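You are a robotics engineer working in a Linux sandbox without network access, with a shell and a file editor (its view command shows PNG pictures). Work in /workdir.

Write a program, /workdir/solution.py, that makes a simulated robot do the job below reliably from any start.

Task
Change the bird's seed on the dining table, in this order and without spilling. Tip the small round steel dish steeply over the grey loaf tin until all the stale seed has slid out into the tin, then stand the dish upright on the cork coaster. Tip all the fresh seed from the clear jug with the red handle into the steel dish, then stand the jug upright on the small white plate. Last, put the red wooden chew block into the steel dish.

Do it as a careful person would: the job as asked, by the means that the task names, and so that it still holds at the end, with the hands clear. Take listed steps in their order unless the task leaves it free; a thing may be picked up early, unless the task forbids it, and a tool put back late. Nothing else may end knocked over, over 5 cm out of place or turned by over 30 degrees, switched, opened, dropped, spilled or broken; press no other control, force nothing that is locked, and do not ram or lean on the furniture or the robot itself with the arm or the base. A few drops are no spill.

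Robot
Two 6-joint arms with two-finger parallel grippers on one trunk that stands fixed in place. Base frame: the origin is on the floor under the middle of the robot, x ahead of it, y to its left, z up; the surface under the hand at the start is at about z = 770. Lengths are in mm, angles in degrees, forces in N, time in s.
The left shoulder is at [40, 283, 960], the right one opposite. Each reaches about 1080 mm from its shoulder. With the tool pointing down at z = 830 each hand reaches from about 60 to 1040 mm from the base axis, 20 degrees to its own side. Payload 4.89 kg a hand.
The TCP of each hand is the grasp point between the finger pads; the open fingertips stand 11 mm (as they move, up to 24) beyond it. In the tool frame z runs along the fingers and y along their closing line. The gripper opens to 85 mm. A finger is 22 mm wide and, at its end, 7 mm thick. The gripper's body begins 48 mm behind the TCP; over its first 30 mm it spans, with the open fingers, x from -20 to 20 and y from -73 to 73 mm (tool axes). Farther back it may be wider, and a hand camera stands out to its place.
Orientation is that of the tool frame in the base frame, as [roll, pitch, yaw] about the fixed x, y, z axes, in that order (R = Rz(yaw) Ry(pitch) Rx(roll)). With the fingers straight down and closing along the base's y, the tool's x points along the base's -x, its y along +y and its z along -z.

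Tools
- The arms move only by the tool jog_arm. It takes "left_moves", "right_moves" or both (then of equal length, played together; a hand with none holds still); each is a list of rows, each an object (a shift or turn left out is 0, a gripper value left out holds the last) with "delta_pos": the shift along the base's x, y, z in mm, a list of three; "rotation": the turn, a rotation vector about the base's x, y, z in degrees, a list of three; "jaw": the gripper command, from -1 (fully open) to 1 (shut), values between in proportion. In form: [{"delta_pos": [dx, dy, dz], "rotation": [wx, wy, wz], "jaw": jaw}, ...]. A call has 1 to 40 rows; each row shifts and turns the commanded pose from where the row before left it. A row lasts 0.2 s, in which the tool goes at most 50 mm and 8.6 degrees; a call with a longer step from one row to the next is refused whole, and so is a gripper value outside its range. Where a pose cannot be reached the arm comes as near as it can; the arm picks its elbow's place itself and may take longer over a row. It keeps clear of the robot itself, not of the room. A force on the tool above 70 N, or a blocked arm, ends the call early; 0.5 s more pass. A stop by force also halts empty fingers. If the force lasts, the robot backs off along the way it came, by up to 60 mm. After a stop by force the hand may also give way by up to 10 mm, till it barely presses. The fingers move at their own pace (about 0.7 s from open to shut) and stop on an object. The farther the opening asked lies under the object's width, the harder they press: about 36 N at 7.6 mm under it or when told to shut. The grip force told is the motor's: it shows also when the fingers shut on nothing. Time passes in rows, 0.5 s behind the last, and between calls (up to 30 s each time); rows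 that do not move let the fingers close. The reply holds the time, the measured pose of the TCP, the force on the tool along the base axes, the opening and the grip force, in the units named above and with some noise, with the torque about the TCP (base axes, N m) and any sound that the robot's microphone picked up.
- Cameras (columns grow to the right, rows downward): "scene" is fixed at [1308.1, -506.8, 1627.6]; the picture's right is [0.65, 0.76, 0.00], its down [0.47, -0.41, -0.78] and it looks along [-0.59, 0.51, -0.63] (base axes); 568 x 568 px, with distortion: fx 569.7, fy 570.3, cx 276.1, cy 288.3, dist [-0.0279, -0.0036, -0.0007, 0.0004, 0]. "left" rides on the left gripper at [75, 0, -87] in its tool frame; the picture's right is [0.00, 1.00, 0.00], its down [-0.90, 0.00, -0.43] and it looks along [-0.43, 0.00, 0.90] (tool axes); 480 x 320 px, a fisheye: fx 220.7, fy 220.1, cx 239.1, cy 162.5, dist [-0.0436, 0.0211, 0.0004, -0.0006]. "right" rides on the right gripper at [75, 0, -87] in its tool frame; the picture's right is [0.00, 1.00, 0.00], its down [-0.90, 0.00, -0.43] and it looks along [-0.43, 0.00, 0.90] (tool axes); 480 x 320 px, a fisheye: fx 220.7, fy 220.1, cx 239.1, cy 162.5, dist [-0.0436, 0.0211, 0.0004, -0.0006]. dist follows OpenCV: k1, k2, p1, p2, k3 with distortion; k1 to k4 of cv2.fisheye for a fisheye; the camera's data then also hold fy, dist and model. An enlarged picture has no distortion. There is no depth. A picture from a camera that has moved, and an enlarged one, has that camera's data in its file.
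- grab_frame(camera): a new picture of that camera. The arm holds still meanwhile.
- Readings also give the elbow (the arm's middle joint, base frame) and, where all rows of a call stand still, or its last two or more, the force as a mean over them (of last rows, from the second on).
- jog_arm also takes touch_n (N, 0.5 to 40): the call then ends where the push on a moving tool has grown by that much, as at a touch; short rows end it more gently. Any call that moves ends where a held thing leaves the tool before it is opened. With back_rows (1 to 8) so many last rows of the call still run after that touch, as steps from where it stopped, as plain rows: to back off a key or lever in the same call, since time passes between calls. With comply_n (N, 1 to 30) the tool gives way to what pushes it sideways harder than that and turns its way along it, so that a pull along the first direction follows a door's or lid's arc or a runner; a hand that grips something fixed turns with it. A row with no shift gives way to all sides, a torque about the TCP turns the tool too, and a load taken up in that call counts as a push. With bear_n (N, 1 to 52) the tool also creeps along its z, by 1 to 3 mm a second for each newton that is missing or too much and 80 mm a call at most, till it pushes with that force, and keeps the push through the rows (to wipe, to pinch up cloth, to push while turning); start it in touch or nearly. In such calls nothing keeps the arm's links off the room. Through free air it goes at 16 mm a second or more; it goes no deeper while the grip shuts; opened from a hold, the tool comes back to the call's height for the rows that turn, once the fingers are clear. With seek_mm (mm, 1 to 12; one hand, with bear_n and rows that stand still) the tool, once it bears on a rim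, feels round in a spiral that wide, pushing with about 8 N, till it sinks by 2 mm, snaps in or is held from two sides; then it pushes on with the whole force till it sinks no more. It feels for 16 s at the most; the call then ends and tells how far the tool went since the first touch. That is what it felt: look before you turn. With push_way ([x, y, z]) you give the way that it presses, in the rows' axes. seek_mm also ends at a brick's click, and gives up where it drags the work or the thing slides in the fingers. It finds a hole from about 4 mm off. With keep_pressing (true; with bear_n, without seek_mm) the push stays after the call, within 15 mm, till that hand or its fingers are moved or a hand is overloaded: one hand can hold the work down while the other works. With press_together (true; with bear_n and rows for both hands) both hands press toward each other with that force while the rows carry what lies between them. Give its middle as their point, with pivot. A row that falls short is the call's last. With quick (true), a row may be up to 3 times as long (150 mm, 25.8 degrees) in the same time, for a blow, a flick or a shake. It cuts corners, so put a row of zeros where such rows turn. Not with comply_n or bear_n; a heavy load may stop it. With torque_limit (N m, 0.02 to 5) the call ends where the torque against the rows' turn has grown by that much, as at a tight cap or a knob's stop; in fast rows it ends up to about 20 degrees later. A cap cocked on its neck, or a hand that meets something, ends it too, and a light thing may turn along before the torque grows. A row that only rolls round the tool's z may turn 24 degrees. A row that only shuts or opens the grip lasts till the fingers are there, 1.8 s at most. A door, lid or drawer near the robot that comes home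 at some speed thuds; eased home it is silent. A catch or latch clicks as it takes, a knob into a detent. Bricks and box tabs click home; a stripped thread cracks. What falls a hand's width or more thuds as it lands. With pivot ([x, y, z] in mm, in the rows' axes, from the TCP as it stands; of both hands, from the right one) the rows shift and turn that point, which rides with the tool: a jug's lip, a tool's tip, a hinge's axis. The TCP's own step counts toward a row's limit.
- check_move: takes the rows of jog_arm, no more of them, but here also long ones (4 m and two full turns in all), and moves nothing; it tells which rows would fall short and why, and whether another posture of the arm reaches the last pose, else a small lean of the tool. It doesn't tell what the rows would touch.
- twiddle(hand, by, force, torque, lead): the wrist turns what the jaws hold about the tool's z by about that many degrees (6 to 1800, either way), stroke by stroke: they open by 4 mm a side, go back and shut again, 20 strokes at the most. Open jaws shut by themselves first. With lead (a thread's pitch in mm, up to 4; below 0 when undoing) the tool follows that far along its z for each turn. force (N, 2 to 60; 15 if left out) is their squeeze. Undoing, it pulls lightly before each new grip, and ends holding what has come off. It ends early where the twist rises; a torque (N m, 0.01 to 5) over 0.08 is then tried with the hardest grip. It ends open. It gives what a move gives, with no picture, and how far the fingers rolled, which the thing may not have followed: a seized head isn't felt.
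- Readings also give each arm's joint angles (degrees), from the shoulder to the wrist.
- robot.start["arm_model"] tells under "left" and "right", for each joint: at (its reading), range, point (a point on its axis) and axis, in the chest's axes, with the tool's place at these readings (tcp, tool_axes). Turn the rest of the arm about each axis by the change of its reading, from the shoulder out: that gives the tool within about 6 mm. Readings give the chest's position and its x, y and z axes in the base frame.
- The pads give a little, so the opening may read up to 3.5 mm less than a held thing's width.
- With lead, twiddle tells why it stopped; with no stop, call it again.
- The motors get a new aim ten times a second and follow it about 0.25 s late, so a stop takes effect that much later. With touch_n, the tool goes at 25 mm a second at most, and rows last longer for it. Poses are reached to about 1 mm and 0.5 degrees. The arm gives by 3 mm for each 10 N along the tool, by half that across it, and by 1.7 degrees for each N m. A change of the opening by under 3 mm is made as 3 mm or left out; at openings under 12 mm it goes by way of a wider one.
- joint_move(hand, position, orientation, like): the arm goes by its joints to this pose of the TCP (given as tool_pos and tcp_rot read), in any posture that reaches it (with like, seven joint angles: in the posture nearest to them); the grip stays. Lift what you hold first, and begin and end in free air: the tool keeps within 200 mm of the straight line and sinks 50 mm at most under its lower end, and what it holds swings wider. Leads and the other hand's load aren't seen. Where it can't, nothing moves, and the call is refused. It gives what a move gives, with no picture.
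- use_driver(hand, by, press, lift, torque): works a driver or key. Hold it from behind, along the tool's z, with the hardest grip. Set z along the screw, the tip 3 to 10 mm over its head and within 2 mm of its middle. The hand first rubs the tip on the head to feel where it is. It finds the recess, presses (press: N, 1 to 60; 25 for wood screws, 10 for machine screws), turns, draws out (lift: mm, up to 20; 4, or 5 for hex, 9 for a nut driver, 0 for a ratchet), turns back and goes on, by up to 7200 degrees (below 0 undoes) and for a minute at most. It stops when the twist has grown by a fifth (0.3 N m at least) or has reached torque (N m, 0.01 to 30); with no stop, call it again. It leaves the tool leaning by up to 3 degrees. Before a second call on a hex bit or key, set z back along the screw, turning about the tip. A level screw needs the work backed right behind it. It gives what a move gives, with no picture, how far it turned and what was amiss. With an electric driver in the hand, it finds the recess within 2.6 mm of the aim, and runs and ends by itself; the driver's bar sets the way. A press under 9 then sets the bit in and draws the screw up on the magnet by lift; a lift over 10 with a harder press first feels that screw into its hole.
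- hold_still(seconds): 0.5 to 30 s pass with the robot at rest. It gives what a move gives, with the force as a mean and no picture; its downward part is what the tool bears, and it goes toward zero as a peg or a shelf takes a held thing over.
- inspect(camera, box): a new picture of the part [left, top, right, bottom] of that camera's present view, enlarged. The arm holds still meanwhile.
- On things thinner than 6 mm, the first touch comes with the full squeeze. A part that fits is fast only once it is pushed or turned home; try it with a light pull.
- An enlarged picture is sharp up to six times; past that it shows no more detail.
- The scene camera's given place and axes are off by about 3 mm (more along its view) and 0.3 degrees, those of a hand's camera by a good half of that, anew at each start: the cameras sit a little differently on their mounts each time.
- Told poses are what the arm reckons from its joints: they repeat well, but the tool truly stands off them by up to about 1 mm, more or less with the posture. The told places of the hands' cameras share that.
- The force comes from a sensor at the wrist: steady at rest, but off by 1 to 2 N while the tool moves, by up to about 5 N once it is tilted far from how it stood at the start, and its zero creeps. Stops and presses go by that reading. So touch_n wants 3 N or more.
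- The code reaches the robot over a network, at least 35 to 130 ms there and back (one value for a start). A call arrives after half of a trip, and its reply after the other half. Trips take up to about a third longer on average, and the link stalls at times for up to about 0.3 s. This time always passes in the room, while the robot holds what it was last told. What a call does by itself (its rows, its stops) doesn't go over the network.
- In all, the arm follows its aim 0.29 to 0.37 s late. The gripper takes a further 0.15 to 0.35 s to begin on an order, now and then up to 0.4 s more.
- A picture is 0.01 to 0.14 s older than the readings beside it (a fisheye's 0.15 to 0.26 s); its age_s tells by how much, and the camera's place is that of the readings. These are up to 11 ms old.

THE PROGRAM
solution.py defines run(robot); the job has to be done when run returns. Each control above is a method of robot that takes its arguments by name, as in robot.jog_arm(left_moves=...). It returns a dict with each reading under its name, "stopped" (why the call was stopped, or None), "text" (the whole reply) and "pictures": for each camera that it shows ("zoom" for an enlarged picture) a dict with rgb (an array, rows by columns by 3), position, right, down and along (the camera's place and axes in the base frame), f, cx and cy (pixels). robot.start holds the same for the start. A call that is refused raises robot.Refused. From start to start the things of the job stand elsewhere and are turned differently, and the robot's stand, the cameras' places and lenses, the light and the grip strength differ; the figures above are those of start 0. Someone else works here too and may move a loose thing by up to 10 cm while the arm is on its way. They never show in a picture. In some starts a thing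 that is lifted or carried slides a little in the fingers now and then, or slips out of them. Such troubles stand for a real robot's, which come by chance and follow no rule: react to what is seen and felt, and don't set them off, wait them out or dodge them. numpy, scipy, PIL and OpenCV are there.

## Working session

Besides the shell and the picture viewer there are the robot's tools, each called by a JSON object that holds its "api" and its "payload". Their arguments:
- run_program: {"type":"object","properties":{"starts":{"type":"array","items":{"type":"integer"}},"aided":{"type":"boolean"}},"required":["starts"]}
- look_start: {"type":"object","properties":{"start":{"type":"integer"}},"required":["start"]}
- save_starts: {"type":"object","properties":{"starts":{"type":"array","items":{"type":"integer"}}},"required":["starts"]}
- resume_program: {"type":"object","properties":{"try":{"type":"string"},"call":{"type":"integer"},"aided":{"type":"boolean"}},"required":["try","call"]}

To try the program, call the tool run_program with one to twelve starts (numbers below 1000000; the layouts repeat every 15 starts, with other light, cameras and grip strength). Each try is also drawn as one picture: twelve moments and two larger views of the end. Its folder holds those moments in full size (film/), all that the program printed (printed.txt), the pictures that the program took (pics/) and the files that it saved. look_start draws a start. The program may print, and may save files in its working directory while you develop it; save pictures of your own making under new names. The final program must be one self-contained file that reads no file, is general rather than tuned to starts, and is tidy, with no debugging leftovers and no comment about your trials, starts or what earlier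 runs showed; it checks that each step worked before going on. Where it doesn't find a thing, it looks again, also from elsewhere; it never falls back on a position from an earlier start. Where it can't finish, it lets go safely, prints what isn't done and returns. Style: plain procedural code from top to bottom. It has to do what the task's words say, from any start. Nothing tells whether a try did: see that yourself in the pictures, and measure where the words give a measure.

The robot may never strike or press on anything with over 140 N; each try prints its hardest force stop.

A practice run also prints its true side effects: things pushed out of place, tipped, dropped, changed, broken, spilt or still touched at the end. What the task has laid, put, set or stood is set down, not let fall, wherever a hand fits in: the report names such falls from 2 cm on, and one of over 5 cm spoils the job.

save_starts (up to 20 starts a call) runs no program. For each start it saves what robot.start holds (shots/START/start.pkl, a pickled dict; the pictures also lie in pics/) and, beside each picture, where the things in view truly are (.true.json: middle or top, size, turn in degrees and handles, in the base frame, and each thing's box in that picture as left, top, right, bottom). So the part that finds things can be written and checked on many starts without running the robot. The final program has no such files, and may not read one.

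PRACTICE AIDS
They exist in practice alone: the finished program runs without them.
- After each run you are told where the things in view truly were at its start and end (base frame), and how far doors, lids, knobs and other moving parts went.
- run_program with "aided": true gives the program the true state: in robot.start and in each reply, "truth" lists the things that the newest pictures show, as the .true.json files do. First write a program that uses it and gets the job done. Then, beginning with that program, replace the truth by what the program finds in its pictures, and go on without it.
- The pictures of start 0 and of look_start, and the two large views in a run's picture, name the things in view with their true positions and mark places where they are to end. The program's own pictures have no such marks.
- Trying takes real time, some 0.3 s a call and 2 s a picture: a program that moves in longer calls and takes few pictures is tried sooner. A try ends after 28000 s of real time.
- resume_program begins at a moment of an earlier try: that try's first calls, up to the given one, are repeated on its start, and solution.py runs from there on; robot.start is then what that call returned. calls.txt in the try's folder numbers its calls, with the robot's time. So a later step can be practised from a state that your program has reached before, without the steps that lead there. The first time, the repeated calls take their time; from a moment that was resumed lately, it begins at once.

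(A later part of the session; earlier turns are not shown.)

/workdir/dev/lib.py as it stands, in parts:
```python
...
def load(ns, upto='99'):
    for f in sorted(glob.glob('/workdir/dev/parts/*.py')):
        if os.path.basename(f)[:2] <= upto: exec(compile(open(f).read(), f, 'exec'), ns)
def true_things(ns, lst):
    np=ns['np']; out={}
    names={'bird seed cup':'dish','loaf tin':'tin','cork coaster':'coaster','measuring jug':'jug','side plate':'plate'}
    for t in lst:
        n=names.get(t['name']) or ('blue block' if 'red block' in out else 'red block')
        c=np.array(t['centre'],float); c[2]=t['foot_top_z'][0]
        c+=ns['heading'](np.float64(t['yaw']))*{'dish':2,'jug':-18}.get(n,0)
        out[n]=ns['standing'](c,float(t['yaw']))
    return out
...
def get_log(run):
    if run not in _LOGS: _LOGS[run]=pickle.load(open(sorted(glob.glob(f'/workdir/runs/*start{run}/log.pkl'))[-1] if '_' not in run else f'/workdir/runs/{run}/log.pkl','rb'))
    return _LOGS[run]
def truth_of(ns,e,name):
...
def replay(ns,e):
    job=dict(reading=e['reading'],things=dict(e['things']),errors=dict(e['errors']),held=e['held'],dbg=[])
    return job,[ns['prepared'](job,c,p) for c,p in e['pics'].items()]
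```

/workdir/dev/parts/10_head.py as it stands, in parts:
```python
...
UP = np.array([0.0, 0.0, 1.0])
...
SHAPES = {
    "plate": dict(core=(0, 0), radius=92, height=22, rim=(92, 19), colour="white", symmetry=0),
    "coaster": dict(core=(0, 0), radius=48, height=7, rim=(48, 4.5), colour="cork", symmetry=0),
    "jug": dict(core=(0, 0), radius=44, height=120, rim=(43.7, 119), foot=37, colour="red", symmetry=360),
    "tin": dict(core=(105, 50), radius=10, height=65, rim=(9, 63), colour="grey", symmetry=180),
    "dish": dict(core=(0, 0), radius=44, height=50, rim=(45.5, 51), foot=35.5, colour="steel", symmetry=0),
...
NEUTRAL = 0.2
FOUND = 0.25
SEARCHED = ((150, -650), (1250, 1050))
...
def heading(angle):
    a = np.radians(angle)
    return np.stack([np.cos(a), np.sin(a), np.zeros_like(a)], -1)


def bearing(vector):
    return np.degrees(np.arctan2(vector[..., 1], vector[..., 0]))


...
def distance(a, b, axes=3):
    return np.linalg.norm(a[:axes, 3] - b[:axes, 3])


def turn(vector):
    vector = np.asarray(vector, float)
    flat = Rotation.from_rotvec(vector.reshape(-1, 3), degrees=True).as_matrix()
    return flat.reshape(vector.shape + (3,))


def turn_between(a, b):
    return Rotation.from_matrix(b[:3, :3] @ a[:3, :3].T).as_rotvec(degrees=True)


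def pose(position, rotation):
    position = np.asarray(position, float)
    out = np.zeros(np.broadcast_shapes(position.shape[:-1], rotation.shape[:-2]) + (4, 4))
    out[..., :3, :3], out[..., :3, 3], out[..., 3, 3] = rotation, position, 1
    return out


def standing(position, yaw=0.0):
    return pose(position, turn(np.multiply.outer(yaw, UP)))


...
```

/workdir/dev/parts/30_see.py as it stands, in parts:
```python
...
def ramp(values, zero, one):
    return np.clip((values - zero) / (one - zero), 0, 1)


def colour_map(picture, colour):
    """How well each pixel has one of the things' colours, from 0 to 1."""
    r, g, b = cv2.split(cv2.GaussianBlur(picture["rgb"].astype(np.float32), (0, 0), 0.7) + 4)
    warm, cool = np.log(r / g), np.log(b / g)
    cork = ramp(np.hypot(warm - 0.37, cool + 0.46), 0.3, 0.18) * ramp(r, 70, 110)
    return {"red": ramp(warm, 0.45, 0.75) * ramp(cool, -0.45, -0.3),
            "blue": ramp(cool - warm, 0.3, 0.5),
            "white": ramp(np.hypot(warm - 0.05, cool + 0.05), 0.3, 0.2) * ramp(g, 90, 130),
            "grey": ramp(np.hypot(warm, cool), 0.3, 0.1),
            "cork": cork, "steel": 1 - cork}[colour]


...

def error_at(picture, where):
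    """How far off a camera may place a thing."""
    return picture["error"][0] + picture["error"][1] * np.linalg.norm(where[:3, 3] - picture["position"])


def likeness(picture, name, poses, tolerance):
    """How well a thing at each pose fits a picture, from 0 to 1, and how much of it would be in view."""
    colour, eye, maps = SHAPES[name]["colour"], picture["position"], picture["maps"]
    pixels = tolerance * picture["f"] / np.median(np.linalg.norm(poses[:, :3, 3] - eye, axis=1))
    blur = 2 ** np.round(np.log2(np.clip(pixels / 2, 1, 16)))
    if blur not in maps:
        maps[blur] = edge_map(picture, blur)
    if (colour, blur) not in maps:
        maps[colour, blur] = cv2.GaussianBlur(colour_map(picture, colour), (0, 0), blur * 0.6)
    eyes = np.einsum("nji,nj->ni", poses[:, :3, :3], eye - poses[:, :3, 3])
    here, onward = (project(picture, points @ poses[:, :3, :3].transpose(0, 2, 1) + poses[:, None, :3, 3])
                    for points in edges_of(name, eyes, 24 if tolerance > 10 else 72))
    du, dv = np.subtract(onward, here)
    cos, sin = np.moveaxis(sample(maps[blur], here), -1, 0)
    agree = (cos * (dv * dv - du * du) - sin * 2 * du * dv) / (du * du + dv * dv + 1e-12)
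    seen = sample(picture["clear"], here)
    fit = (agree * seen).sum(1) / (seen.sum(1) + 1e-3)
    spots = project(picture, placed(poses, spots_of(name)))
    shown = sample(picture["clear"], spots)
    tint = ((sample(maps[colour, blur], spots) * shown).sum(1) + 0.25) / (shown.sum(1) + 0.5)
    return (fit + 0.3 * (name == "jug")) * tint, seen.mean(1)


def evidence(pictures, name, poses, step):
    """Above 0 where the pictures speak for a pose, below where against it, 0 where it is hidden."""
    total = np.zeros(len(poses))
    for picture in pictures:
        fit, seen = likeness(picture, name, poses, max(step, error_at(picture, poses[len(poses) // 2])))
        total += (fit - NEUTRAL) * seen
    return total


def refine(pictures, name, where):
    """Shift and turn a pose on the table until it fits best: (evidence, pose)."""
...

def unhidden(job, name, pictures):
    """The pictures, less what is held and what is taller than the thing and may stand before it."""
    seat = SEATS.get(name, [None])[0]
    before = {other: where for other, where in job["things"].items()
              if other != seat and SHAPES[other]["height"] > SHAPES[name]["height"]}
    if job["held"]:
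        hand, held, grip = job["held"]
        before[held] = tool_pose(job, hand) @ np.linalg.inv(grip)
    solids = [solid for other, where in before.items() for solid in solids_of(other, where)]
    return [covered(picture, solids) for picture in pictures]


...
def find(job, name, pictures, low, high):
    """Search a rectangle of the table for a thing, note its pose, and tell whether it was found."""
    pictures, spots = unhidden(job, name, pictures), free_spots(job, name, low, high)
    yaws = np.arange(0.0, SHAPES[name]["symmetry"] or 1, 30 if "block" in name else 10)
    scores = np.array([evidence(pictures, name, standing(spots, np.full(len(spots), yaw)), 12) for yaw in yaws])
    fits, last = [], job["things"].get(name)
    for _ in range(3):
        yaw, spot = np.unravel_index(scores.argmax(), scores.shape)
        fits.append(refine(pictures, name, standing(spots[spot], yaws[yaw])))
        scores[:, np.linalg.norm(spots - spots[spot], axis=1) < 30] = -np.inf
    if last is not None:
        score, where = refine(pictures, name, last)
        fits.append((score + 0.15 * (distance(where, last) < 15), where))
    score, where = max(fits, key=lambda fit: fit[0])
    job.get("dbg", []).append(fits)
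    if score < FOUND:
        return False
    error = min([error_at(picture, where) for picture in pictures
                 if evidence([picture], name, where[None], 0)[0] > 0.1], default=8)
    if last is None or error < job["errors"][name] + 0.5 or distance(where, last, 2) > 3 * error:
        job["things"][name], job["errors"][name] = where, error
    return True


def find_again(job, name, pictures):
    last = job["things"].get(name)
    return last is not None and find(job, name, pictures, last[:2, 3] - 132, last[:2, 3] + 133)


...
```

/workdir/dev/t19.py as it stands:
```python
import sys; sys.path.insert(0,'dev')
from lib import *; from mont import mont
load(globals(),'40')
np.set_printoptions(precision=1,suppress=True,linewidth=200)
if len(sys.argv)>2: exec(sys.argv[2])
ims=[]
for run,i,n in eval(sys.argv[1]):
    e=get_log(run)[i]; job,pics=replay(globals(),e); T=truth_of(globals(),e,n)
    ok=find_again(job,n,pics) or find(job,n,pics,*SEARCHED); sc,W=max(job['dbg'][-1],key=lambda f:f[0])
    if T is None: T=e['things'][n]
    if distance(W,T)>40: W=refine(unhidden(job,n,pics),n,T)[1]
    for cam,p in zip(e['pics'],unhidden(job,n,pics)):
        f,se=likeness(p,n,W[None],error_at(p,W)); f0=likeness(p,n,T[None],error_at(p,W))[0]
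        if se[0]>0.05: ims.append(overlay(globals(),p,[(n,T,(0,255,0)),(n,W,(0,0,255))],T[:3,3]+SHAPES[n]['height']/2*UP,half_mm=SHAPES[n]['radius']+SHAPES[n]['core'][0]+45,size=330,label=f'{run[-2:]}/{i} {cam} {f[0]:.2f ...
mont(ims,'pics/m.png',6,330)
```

View /workdir/pics/m.png

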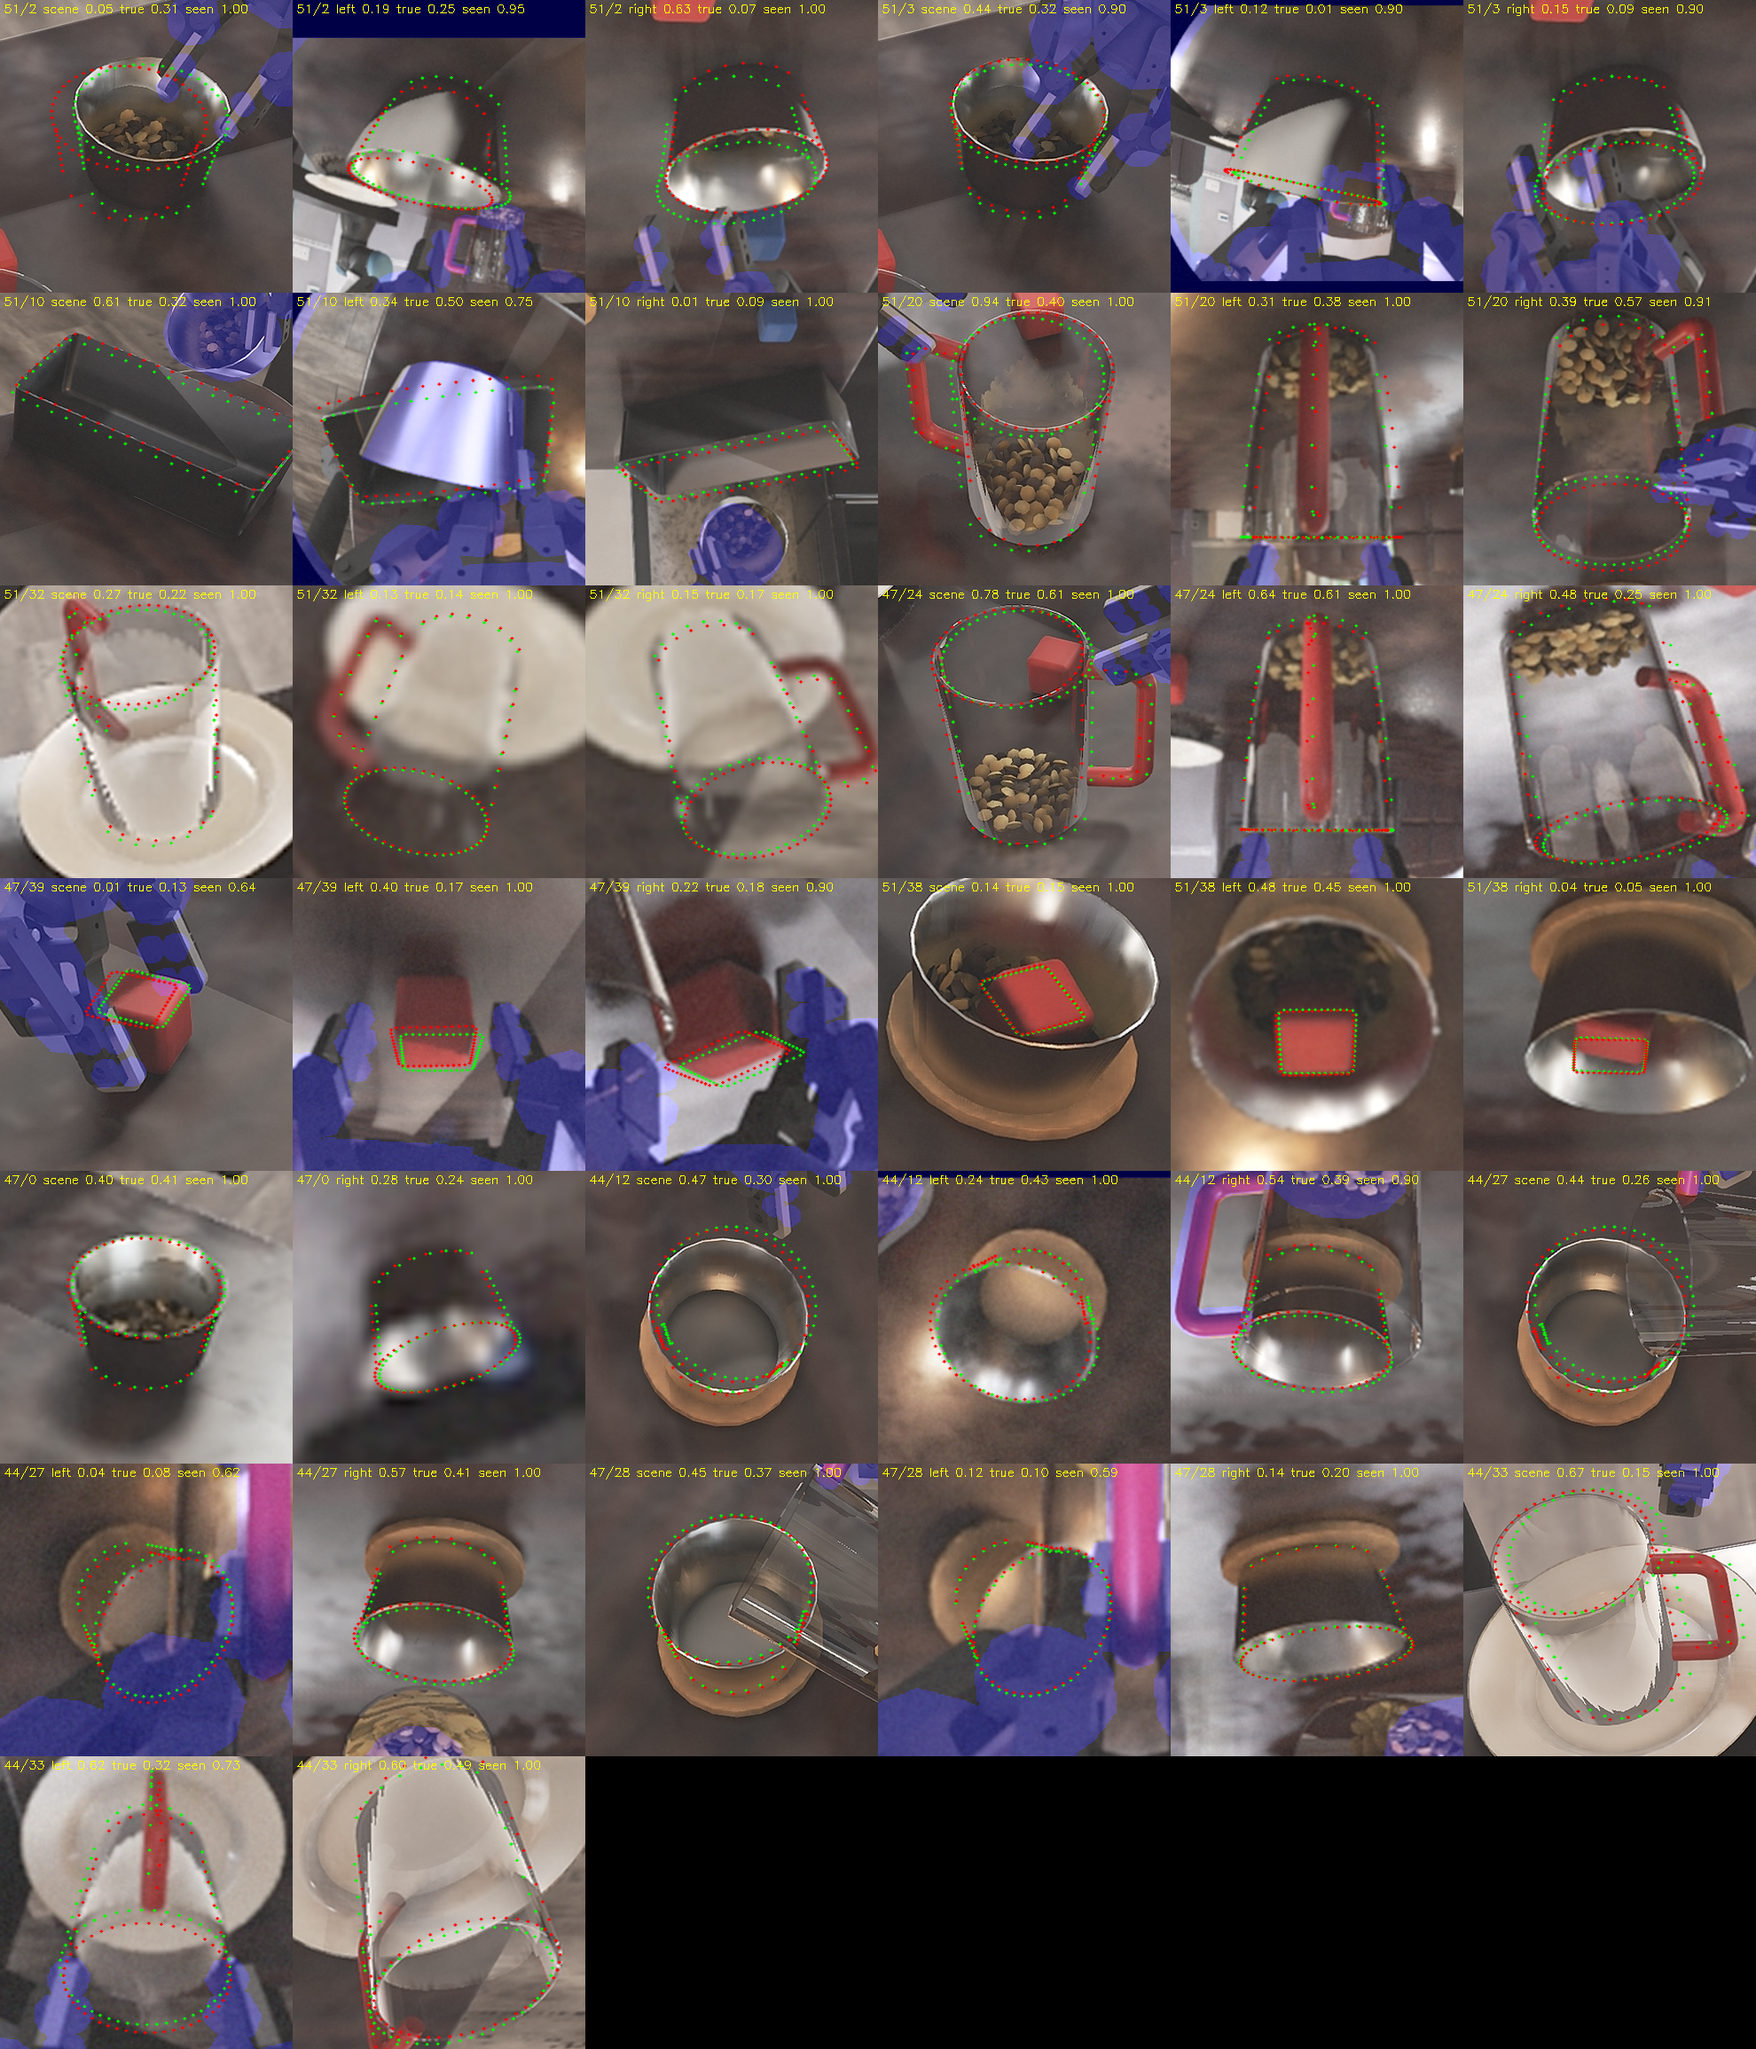

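```bash
cd /workdir && python3 - <<'E'
p='/workdir/dev/parts/30_see.py'; s=open(p).read()
a=s.index('def error_at'); b=s.index('def likeness')
s=s[:a]+s[b:]
s=s.replace('''    """How well a thing at each pose fits a picture, from 0 to 1, and how much of it would be in view."""''','''    """Above 0 where a picture speaks for a thing's pose, below where against it, 0 where it is hidden."""''')
s=s.replace('''    return (fit + 0.3 * (name == "jug")) * tint, seen.mean(1)''','''    return ((fit + 0.3 * (colour in ("red", "blue"))) * tint - NEUTRAL) * seen.mean(1)''')
s=s.replace('"red": ramp(warm, 0.45, 0.75) * ramp(cool, -0.45, -0.3)','"red": ramp(warm + np.minimum(cool, 0), 0.3, 0.55)')
a=s.index('def evidence'); b=s.index('def unhidden')
s=s[:a]+'''def refine(pictures, name, where, axis=None):
    """Fit a pose to the pictures, upright or else turning about an axis: (evidence, pose, error).

    Every camera sits a little off its mount. So each sees the thing with an offset of its own,
    across its line of sight, and the thing is put where the lines cross.
    """
    shape = SHAPES[name]
    grid = np.array(list(itertools.product(range(-2, 3), repeat=2)), float)
    angles = np.arange(-2, 3.0) if shape["symmetry"] or axis is not None else np.zeros(1)
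    angles *= np.degrees(1 / (1.3 * shape["radius"] + 1.5 * shape["core"][0]))
    middle = pose(shape["height"] / 2 * UP, np.eye(3))
    where, offsets = where @ middle, np.zeros((len(pictures), 3))
    for step in (6, 4, 2, 1):
        rotations = turn(np.outer(step * angles, UP if axis is None else axis)) @ where[:3, :3]
        views = []
        for picture, offset in zip(pictures, offsets):
            sight = where[:3, 3] - picture["position"]
            across = np.linalg.svd(sight[None])[2][1:]
            error = picture["error"][0] + picture["error"][1] * np.linalg.norm(sight)
            shifts = (across @ offset + step * grid) @ across
            poses = pose(where[:3, 3] + shifts[:, None], rotations) @ np.linalg.inv(middle)
            scores = likeness(picture, name, poses.reshape(-1, 4, 4), max(step, 2)).reshape(len(grid), -1)
            scores -= 0.01 * (shifts ** 2).sum(1, keepdims=True) / (error ** 2 + step ** 2)
            views.append((scores, shifts, across.T @ across / error ** 2))
        totals = sum(scores.max(0) for scores, _, _ in views) - 0.001 * step * abs(angles)
        best = totals.argmax()
        offsets = np.array([shifts[scores[:, best].argmax()] for scores, shifts, _ in views])
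        weights = np.array([ramp(scores[:, best].max(), 0, 0.3) * weight for scores, _, weight in views])
        firmness = weights.sum(0) + np.diag([0.005, 0.005, 100 if axis is None else 0.005])
        shift = np.linalg.solve(firmness, np.einsum("nij,nj->i", weights, offsets))
        where, offsets = pose(where[:3, 3] + shift, rotations[best]), offsets - shift
    return totals.max(), where @ np.linalg.inv(middle), np.linalg.eigvalsh(firmness)[0] ** -0.5


'''+s[b:]
s=s.replace('''    scores = np.array([evidence(pictures, name, standing(spots, np.full(len(spots), yaw)), 12) for yaw in yaws])''',
'''    scores = np.array([sum(likeness(picture, name, standing(spots, yaw), 12) for picture in pictures)
                       for yaw in yaws])''')
a=s.index('    if last is not None:\n        score, where = refine'); b=s.index('    if last is None or error <')
s=s[:a]+'''    if last is not None:
        score, where, error = refine(pictures, name, last)
        fits.append((score + 0.15 * (distance(where, last) < 15), where, error))
    score, where, error = max(fits, key=lambda fit: fit[0])
    job.get("dbg", []).append(fits)
    if score < FOUND:
        return False
'''+s[b:]
s=s.replace('''    last = job["things"].get(name)
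    return last is not None and find(''','''    last = job["things"].get(name)
    return bool(pictures) and last is not None and find(''')
open(p,'w').write(s)
p='/workdir/dev/lib.py'; s=open(p).read()
open(p,'w').write(s)
p='/workdir/dev/t19.py'; s=open(p).read()
s=s.replace("sc,W=max","sc,W,_=max").replace("f,se=likeness(p,n,W[None],error_at(p,W)); f0=likeness(p,n,T[None],error_at(p,W))[0]","f,V,_=refine([p],n,W)").replace("if se[0]>0.05:","if abs(f)>0.001:").replace("{f[0]:.2f} true {f0[0]:.2f} seen {se[0]:.2f}","{f:.2f} all {sc:.2f}")
open(p,'w').write(s)
E
cat > dev/t20.py <<'E'
import sys; sys.path.insert(0,'dev')
from lib import *
load(globals(),'40')
np.set_printoptions(precision=2,suppress=True,linewidth=200)
from multiprocessing import Pool
cv2.setNumThreads(1)
exec(sys.argv[2]) if len(sys.argv)>2 else 0
def one(a):
    run,i=a; e=get_log(run)[i]; job,pics=replay(globals(),e); out=[]
    for n in ([e['name']] if e['tag']=='locate' else SHAPES):
        T=truth_of(globals(),e,n)
        if T is None and n=='blue block':
            T=next((x['things'][n] for x in get_log(run)[::-1] if n in x['things']),None)
        if T is None: continue
        if n not in job['things']: find(job,n,pics,*SEARCHED)
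        else: find_again(job,n,pics)
        fits=job['dbg'][-1]; good=[f for f in fits[:3] if distance(f[1],T,2)<20]+[(f[0]-.15,*f[1:]) for f in fits[3:] if distance(f[1],T,2)<20]
        sc,W,er=max(good,key=lambda f:f[0]) if good else (-1,T,0)
        alt=max([f[0] for f in fits if distance(f[1],T,2)>=20],default=0)
        sym=SHAPES[n]['symmetry']; dy=abs((turn_between(T,W)[2]+sym/2)%sym-sym/2) if sym else 0
        out.append((run,i,n,e['tag'],sc,alt,distance(W,T,2),er,dy,distance(job['things'].get(n,T),T,2)))
    return out
items=[(r,i) for r in sys.argv[1].split(',') for i,e in enumerate(get_log(r)) if e['tag'] in('locate','survey') and not (r=='47' and 40<i<77)]
t0=time.time()
with Pool(2) as P: res=sum(P.map(one,items,1),[])
R={}
for r in res:
    R.setdefault((r[3],r[2]),[]).append(r[4:])
    if r[4]<0.35 or r[5]>0.6*r[4] or (r[6]>7 and r[6]>2.5*r[7]): print(*r[:4],'sc alt err sig yaw kept',np.array(r[4:]))
for k,l in sorted(R.items()):
    l=np.array(l); print(*k,len(l),'score',np.percentile(l[:,0],[0,10,50]),'alt',np.percentile(l[:,1],[90,100]),'err',np.percentile(l[:,2],[50,90,100]),'sig',np.median(l[:,3]).round(1),'yaw',np.percentile(l[:,4],[50,100]),'kept',np.percentile(l[:,5],[50,100]))
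print(round(time.time()-t0),'s')
E
export OMP_NUM_THREADS=1 OPENBLAS_NUM_THREADS=1; python3 dev/t20.py 44,47,51
```

```text
44 0 tin survey sc alt err sig yaw kept [0.94 0.58 3.7  3.98 0.34 3.7 ]
44 14 tin survey sc alt err sig yaw kept [0.72 0.45 4.48 4.31 0.34 2.24]
44 21 tin survey sc alt err sig yaw kept [0.74 0.52 4.18 4.02 0.   2.24]
47 17 jug locate sc alt err sig yaw kept [1.16 0.   7.57 1.61 3.96 1.01]
47 24 jug locate sc alt err sig yaw kept [ 1.62  0.36 10.67  3.13  3.    4.14]
47 25 jug locate sc alt err sig yaw kept [ 1.19  0.4  10.06  3.79  3.    6.31]
47 84 jug survey sc alt err sig yaw kept [ 0.32  0.31 11.33  9.49  1.    3.22]
51 32 coaster survey sc alt err sig yaw kept [ 0.19 -0.17  0.89  6.13  0.    3.64]
51 39 jug survey sc alt err sig yaw kept [0.29 0.07 6.18 4.86 0.01 2.91]
51 41 jug survey sc alt err sig yaw kept [0.2  0.06 4.06 8.78 0.52 2.91]
locate coaster 3 score [1.13 1.2  1.5 ] alt [-0.14 -0.13] err [2.68 4.25 4.64] sig 1.8 yaw [0. 0.] kept [2.68 4.64]
locate dish 21 score [0.56 0.59 1.04] alt [-0.02 -0.  ] err [4.11 7.25 7.88] sig 2.3 yaw [0. 0.] kept [ 3.51 13.15]
locate jug 20 score [0.59 0.8  1.28] alt [0.44 0.63] err [ 3.23  7.82 10.67] sig 1.8 yaw [1.06 3.96] kept [3.54 6.95]
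locate plate 3 score [1.39 1.41 1.5 ] alt [0. 0.] err [2.42 2.79 2.88] sig 2.0 yaw [0. 0.] kept [2.42 2.88]
locate red block 15 score [1.24 1.28 1.63] alt [0.   0.04] err [2.6  4.32 5.5 ] sig 1.7 yaw [1.04 2.7 ] kept [2.67 4.72]
locate tin 3 score [1.01 1.02 1.06] alt [0.35 0.44] err [1.96 2.41 2.53] sig 1.9 yaw [0.16 0.34] kept [1.96 2.53]
survey blue block 17 score [0.49 0.5  0.99] alt [0.13 0.14] err [1.96 6.43 6.52] sig 3.6 yaw [1.59 5.45] kept [0.96 6.52]
survey coaster 23 score [0.19 0.37 0.58] alt [0.03 0.04] err [2.93 5.96 7.09] sig 3.4 yaw [0. 0.] kept [3.64 4.23]
survey dish 23 score [0.36 0.44 0.63] alt [0.04 0.09] err [4.45 6.36 6.97] sig 3.9 yaw [0. 0.] kept [ 2.4  13.15]
survey jug 23 score [0.2  0.33 0.72] alt [0.53 0.61] err [ 4.34  8.48 11.33] sig 3.4 yaw [1.   2.46] kept [3.22 7.45]
survey plate 23 score [0.51 1.65 1.87] alt [0.   0.05] err [3.53 4.7  5.07] sig 2.7 yaw [0. 0.] kept [3.8  5.07]
survey red block 23 score [0.48 0.72 1.62] alt [0.09 0.15] err [3.11 5.46 6.03] sig 2.6 yaw [2.54 6.54] kept [3.2  6.03]
survey tin 23 score [0.55 0.6  0.76] alt [0.45 0.58] err [4.83 6.07 6.52] sig 4.0 yaw [0.3  0.64] kept [ 2.24 11.54]
48 s
```

```bash
cd /workdir && cat > dev/t21.py <<'E'
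import sys; sys.path.insert(0,'dev')
from lib import *
load(globals(),'40')
np.set_printoptions(precision=1,suppress=True,linewidth=200)
exec(sys.argv[3]) if len(sys.argv)>3 else 0
for r in sys.argv[1].split(','):
  for i,e in enumerate(get_log(r)):
    if e['tag']=='locate' and e['name'] in sys.argv[2].split(',') and not (r=='47' and 40<i<77):
        n=e['name']; T=truth_of(globals(),e,n); job,pics=replay(globals(),e); pics=unhidden(job,n,pics)
        sc,W,er=refine(pics,n,T); o=''
        for c,p in zip(e['pics'],pics):
            s1,V,_=refine([p],n,T); d=V[:3,3]-T[:3,3]; mid=T[:3,3]+SHAPES[n]['height']/2*UP; sight=mid-p['position']; h=heading(bearing(sight)); el=np.arctan2(-sight[2],np.hypot(*sight[:2]))
            o+=f" | {c[0]} {s1:.2f} el {np.degrees(el):.0f} d {np.linalg.norm(sight):.0f} {np.array([d@h*np.sin(el),np.cross(h,d)[2]])}"
        print(r,i,n,'own frame',T[:3,:3].T@(W[:3,3]-T[:3,3]),f'sig {er:.1f}',o)
E
python3 dev/t21.py 44,47,51 jug,dish | cut -c1-190; python3 dev/t19.py "[('47',24,'jug'),('47',17,'jug'),('47',25,'jug'),('44',33,'jug')]"
```

```text
44 1 dish own frame [-3.9  0.4 -0. ] sig 1.6  | s 0.43 el 54 d 1242 [-5.1  8.4] | l 0.46 el 62 d 225 [ 3.1 -0.7] | r 0.43 el 35 d 849 [-3.3  2.3]
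44 2 dish own frame [-2.   0.7 -0. ] sig 2.3  | s 0.39 el 54 d 1242 [-4.8  7.7] | l 0.32 el 27 d 135 [ 0.3 -0.9] | r 0.45 el 35 d 849 [-3.3  2.3]
44 3 dish own frame [-6.6  3.2 -0. ] sig 4.5  | s 0.35 el 54 d 1242 [-4.8  7.7] | l 0.05 el 9 d 124 [ 0.1 -1. ] | r 0.23 el 35 d 849 [-3.3  2.3]
44 12 dish own frame [-1.   1.3 -0. ] sig 1.7  | s 0.49 el 68 d 1080 [-7.6  3. ] | l 0.24 el 58 d 221 [ 1.3 -0.5] | r 0.39 el 30 d 940 [-2.9 -0.4]
44 15 jug own frame [-3.3 -0.1  0. ] sig 1.6  | s 0.13 el 68 d 1047 [-2.9  6.2] | l 0.40 el 26 d 1028 [-0.2  0.9] | r 0.31 el 88 d 244 [-4.   0.2]
44 16 jug own frame [ 1.8 -2.7 -0. ] sig 2.1  | s 0.10 el 68 d 1047 [3.4 5.1] | l 0.38 el 26 d 1028 [0.6 1.1] | r 0.14 el 88 d 173 [ 1.1 -4.9]
44 17 jug own frame [-3.8  0.9  0. ] sig 1.7  | s 0.13 el 68 d 1047 [-4.7  5.8] | l 0.32 el 26 d 1028 [-0.3  1. ] | r 0.17 el 87 d 134 [-4.2  0.5]
44 20 jug own frame [-5.9  1.5 -0. ] sig 1.5  | s 0.68 el 55 d 1184 [-4.2  6.8] | l 0.57 el 35 d 783 [1.9 0.7] | r 0.35 el 87 d 245 [-6.2  0.7]
44 22 jug own frame [-1.9  2.9  0. ] sig 1.7  | s 0.65 el 55 d 1184 [-3.9  7.9] | l 0.36 el 52 d 270 [ 1.  -1.7] | r 0.63 el 35 d 792 [-1.8  0.7]
44 23 jug own frame [-3.5  1.   0. ] sig 2.5  | s 0.67 el 55 d 1184 [-4.2  6.8] | l 0.28 el 18 d 195 [ 8.8 -2.7] | r 0.64 el 35 d 792 [-1.8  0.7]
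44 24 jug own frame [-1.2  2.  -0. ] sig 3.0  | s 0.59 el 55 d 1184 [-4.6  7.6] | l 0.13 el 5 d 187 [0. 0.] | r 0.54 el 35 d 792 [-1.8  0.7]
44 27 dish own frame [-2.   5.6 -0. ] sig 4.3  | s 0.48 el 68 d 1080 [-7.6  3. ] | l -0.16 el 53 d 262 [0. 0.] | r 0.41 el 31 d 941 [-2.9 -0.4]
44 33 jug own frame [-5.4 -2.5  0. ] sig 1.8  | s 0.74 el 52 d 1230 [-0.1 10.4] | l 0.35 el 51 d 274 [3.5 4.2] | r 0.43 el 41 d 671 [-2.3  3.8]
44 39 dish own frame [-0.4  1.  -0. ] sig 1.8  | s 0.34 el 68 d 1080 [-7.6  3. ] | l 0.35 el 27 d 1058 [1.5 2.3] | r 0.35 el 46 d 158 [-0.8 -1.1]
47 2 dish own frame [-2.9  1.  -0. ] sig 1.7  | s 0.45 el 42 d 1112 [-0.1 -0.8] | l 0.47 el 62 d 227 [0.4 2.9] | r 0.41 el 22 d 1267 [-4.3 -5.9]
47 3 dish own frame [-4.3  1.  -0. ] sig 2.5  | s 0.25 el 42 d 1112 [-0.2 -1.1] | l 0.25 el 26 d 137 [-0.8  3.8] | r 0.40 el 22 d 1267 [-3.8 -5.8]
47 4 dish own frame [-4.2  2.3 -0. ] sig 3.7  | s 0.34 el 42 d 1112 [-0.1 -0.8] | l 0.17 el 9 d 126 [-0.  4.] | r 0.34 el 22 d 1267 [-4.  -5.9]
47 13 dish own frame [-1.4  1.8 -0. ] sig 1.7  | s 0.46 el 59 d 851 [-2.3 -2.4] | l 0.32 el 62 d 229 [1.5 1.7] | r 0.39 el 19 d 1463 [-3.7 -3.2]
47 16 jug own frame [ 2.9 -1.4 -0. ] sig 1.7  | s 0.67 el 48 d 943 [ 0.4 -1.1] | l 0.23 el 89 d 242 [ 2.7 -1.7] | r 0.33 el 21 d 1251 [-0.2 -2.8]
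47 17 jug own frame [ 6.3 -1.   0. ] sig 1.8  | s 0.61 el 48 d 943 [ 0.4 -1.1] | l 0.20 el 89 d 173 [ 8.5 -3.7] | r 0.34 el 21 d 1251 [-0.5 -1.9]
47 18 jug own frame [-0.9  2.4 -0. ] sig 1.9  | s 0.58 el 48 d 943 [ 0.4 -1.1] | l 0.18 el 88 d 134 [0. 0.] | r 0.34 el 21 d 1251 [-0.4 -1.9]
47 21 jug own frame [-4.3 -2.3 -0. ] sig 1.7  | s 0.67 el 42 d 1045 [2.3 3.6] | l 0.25 el 87 d 247 [3.1 2.7] | r 0.47 el 23 d 1170 [-4. -7.]
47 23 jug own frame [-4.  -1.5 -0. ] sig 1.9  | s 0.66 el 42 d 1045 [2.3 3.6] | l 0.40 el 52 d 272 [1.7 1.1] | r 0.46 el 23 d 1170 [-3.1 -6.4]
47 24 jug own frame [-10.3  -1.2   0. ] sig 3.1  | s 0.64 el 42 d 1045 [2.6 2.2] | l 0.55 el 17 d 193 [ 3.  -0.4] | r 0.47 el 23 d 1170 [-3.1 -6.4]
47 25 jug own frame [-9.3  1.8  0. ] sig 3.8  | s 0.58 el 42 d 1045 [3.2 4.3] | l 0.23 el 6 d 183 [0. 0.] | r 0.38 el 23 d 1170 [-2.9 -7.3]
47 28 dish own frame [-0.2  3.  -0. ] sig 5.2  | s 0.34 el 59 d 851 [-3. -2.] | l -0.04 el 51 d 267 [0. 0.] | r 0.40 el 19 d 1463 [-2.7 -3.4]
47 34 jug own frame [-2.4 -1.9 -0. ] sig 2.0  | s 0.53 el 34 d 1256 [4.5 4.1] | l 0.45 el 53 d 272 [ 1.4 -0. ] | r 0.33 el 30 d 895 [-2.3 -5.5]
47 80 dish own frame [-2.2  2.5 -0. ] sig 1.8  | s 0.32 el 59 d 851 [-2.7 -3.2] | l 0.27 el 56 d 172 [2.8 0.5] | r 0.37 el 19 d 1463 [-2.7 -3.4]
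51 1 dish own frame [-5.7 -2.1 -0. ] sig 1.7  | s 0.47 el 43 d 1121 [ 5.  -0.4] | l 0.48 el 61 d 229 [ 2.7 -5.2] | r 0.47 el 32 d 917 [-7.1  6.5]
51 2 dish own frame [-4.9 -2.7 -0. ] sig 2.7  | s 0.35 el 43 d 1121 [ 5.  -0.4] | l 0.28 el 26 d 139 [ 0.7 -5.5] | r 0.43 el 32 d 917 [-6.3  6.2]
51 3 dish own frame [-5.4 -4.8 -0. ] sig 4.6  | s 0.31 el 43 d 1121 [ 5.  -0.3] | l -0.10 el 9 d 115 [0. 0.] | r 0.36 el 32 d 917 [-6.3  6.3]
51 5 dish own frame [-4.4 -2.1 -0. ] sig 1.6  | s 0.47 el 43 d 1121 [ 5.  -0.4] | l 0.38 el 61 d 229 [-1.6 -4.1] | r 0.46 el 32 d 917 [-6.3  6.2]
51 6 dish own frame [-4.1 -0.4 -0. ] sig 2.4  | s 0.42 el 43 d 1121 [ 5.  -0.4] | l 0.28 el 25 d 143 [-0.5 -2.2] | r 0.45 el 32 d 917 [-7.1  6.5]
51 7 dish own frame [-5.1 -3.7 -0. ] sig 4.5  | s 0.31 el 43 d 1121 [ 5.  -0.4] | l 0.02 el 9 d 131 [ 0.  -1.9] | r 0.31 el 32 d 917 [-6.3  6.2]
51 16 dish own frame [-4.  -2.6 -0. ] sig 1.6  | s 0.42 el 45 d 1071 [ 5.  -0.5] | l 0.44 el 61 d 231 [-0.7 -4.4] | r 0.47 el 28 d 1000 [-6.9  5.6]
51 19 jug own frame [-0.3  0.9 -0. ] sig 1.7  | s 0.79 el 52 d 928 [ 4.3 -4.3] | l 0.44 el 52 d 273 [ 2. -2.] | r 0.50 el 38 d 724 [-4.1  0.1]
51 20 jug own frame [-2.4  0.1  0. ] sig 2.5  | s 0.78 el 52 d 928 [ 4.3 -4.3] | l 0.27 el 17 d 197 [13.  -6.3] | r 0.47 el 38 d 724 [-4.4 -0.8]
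51 21 jug own frame [ 2.   0.8 -0. ] sig 3.1  | s 0.64 el 52 d 928 [ 4.4 -3.1] | l 0.07 el 6 d 187 [0. 0.] | r 0.47 el 38 d 724 [-4.   0.2]
51 24 dish own frame [-5.4 -5.  -0. ] sig 3.9  | s 0.28 el 45 d 1071 [4.5 0. ] | l 0.04 el 60 d 277 [-1.6  9.1] | r 0.43 el 28 d 1000 [-7.1  4.6]
51 30 jug own frame [-1.4  2.2 -0. ] sig 1.6  | s 0.24 el 43 d 1066 [ 3.5 -3. ] | l 0.44 el 53 d 274 [ 2.4 -1.5] | r 0.63 el 41 d 682 [-5.2  0.8]
51 37 dish own frame [-2.8 -0.7 -0. ] sig 1.5  | s 0.42 el 45 d 1071 [ 5.  -0.6] | l 0.31 el 54 d 176 [-1.8 -0.8] | r 0.42 el 28 d 1001 [-6.8  5.5]
```

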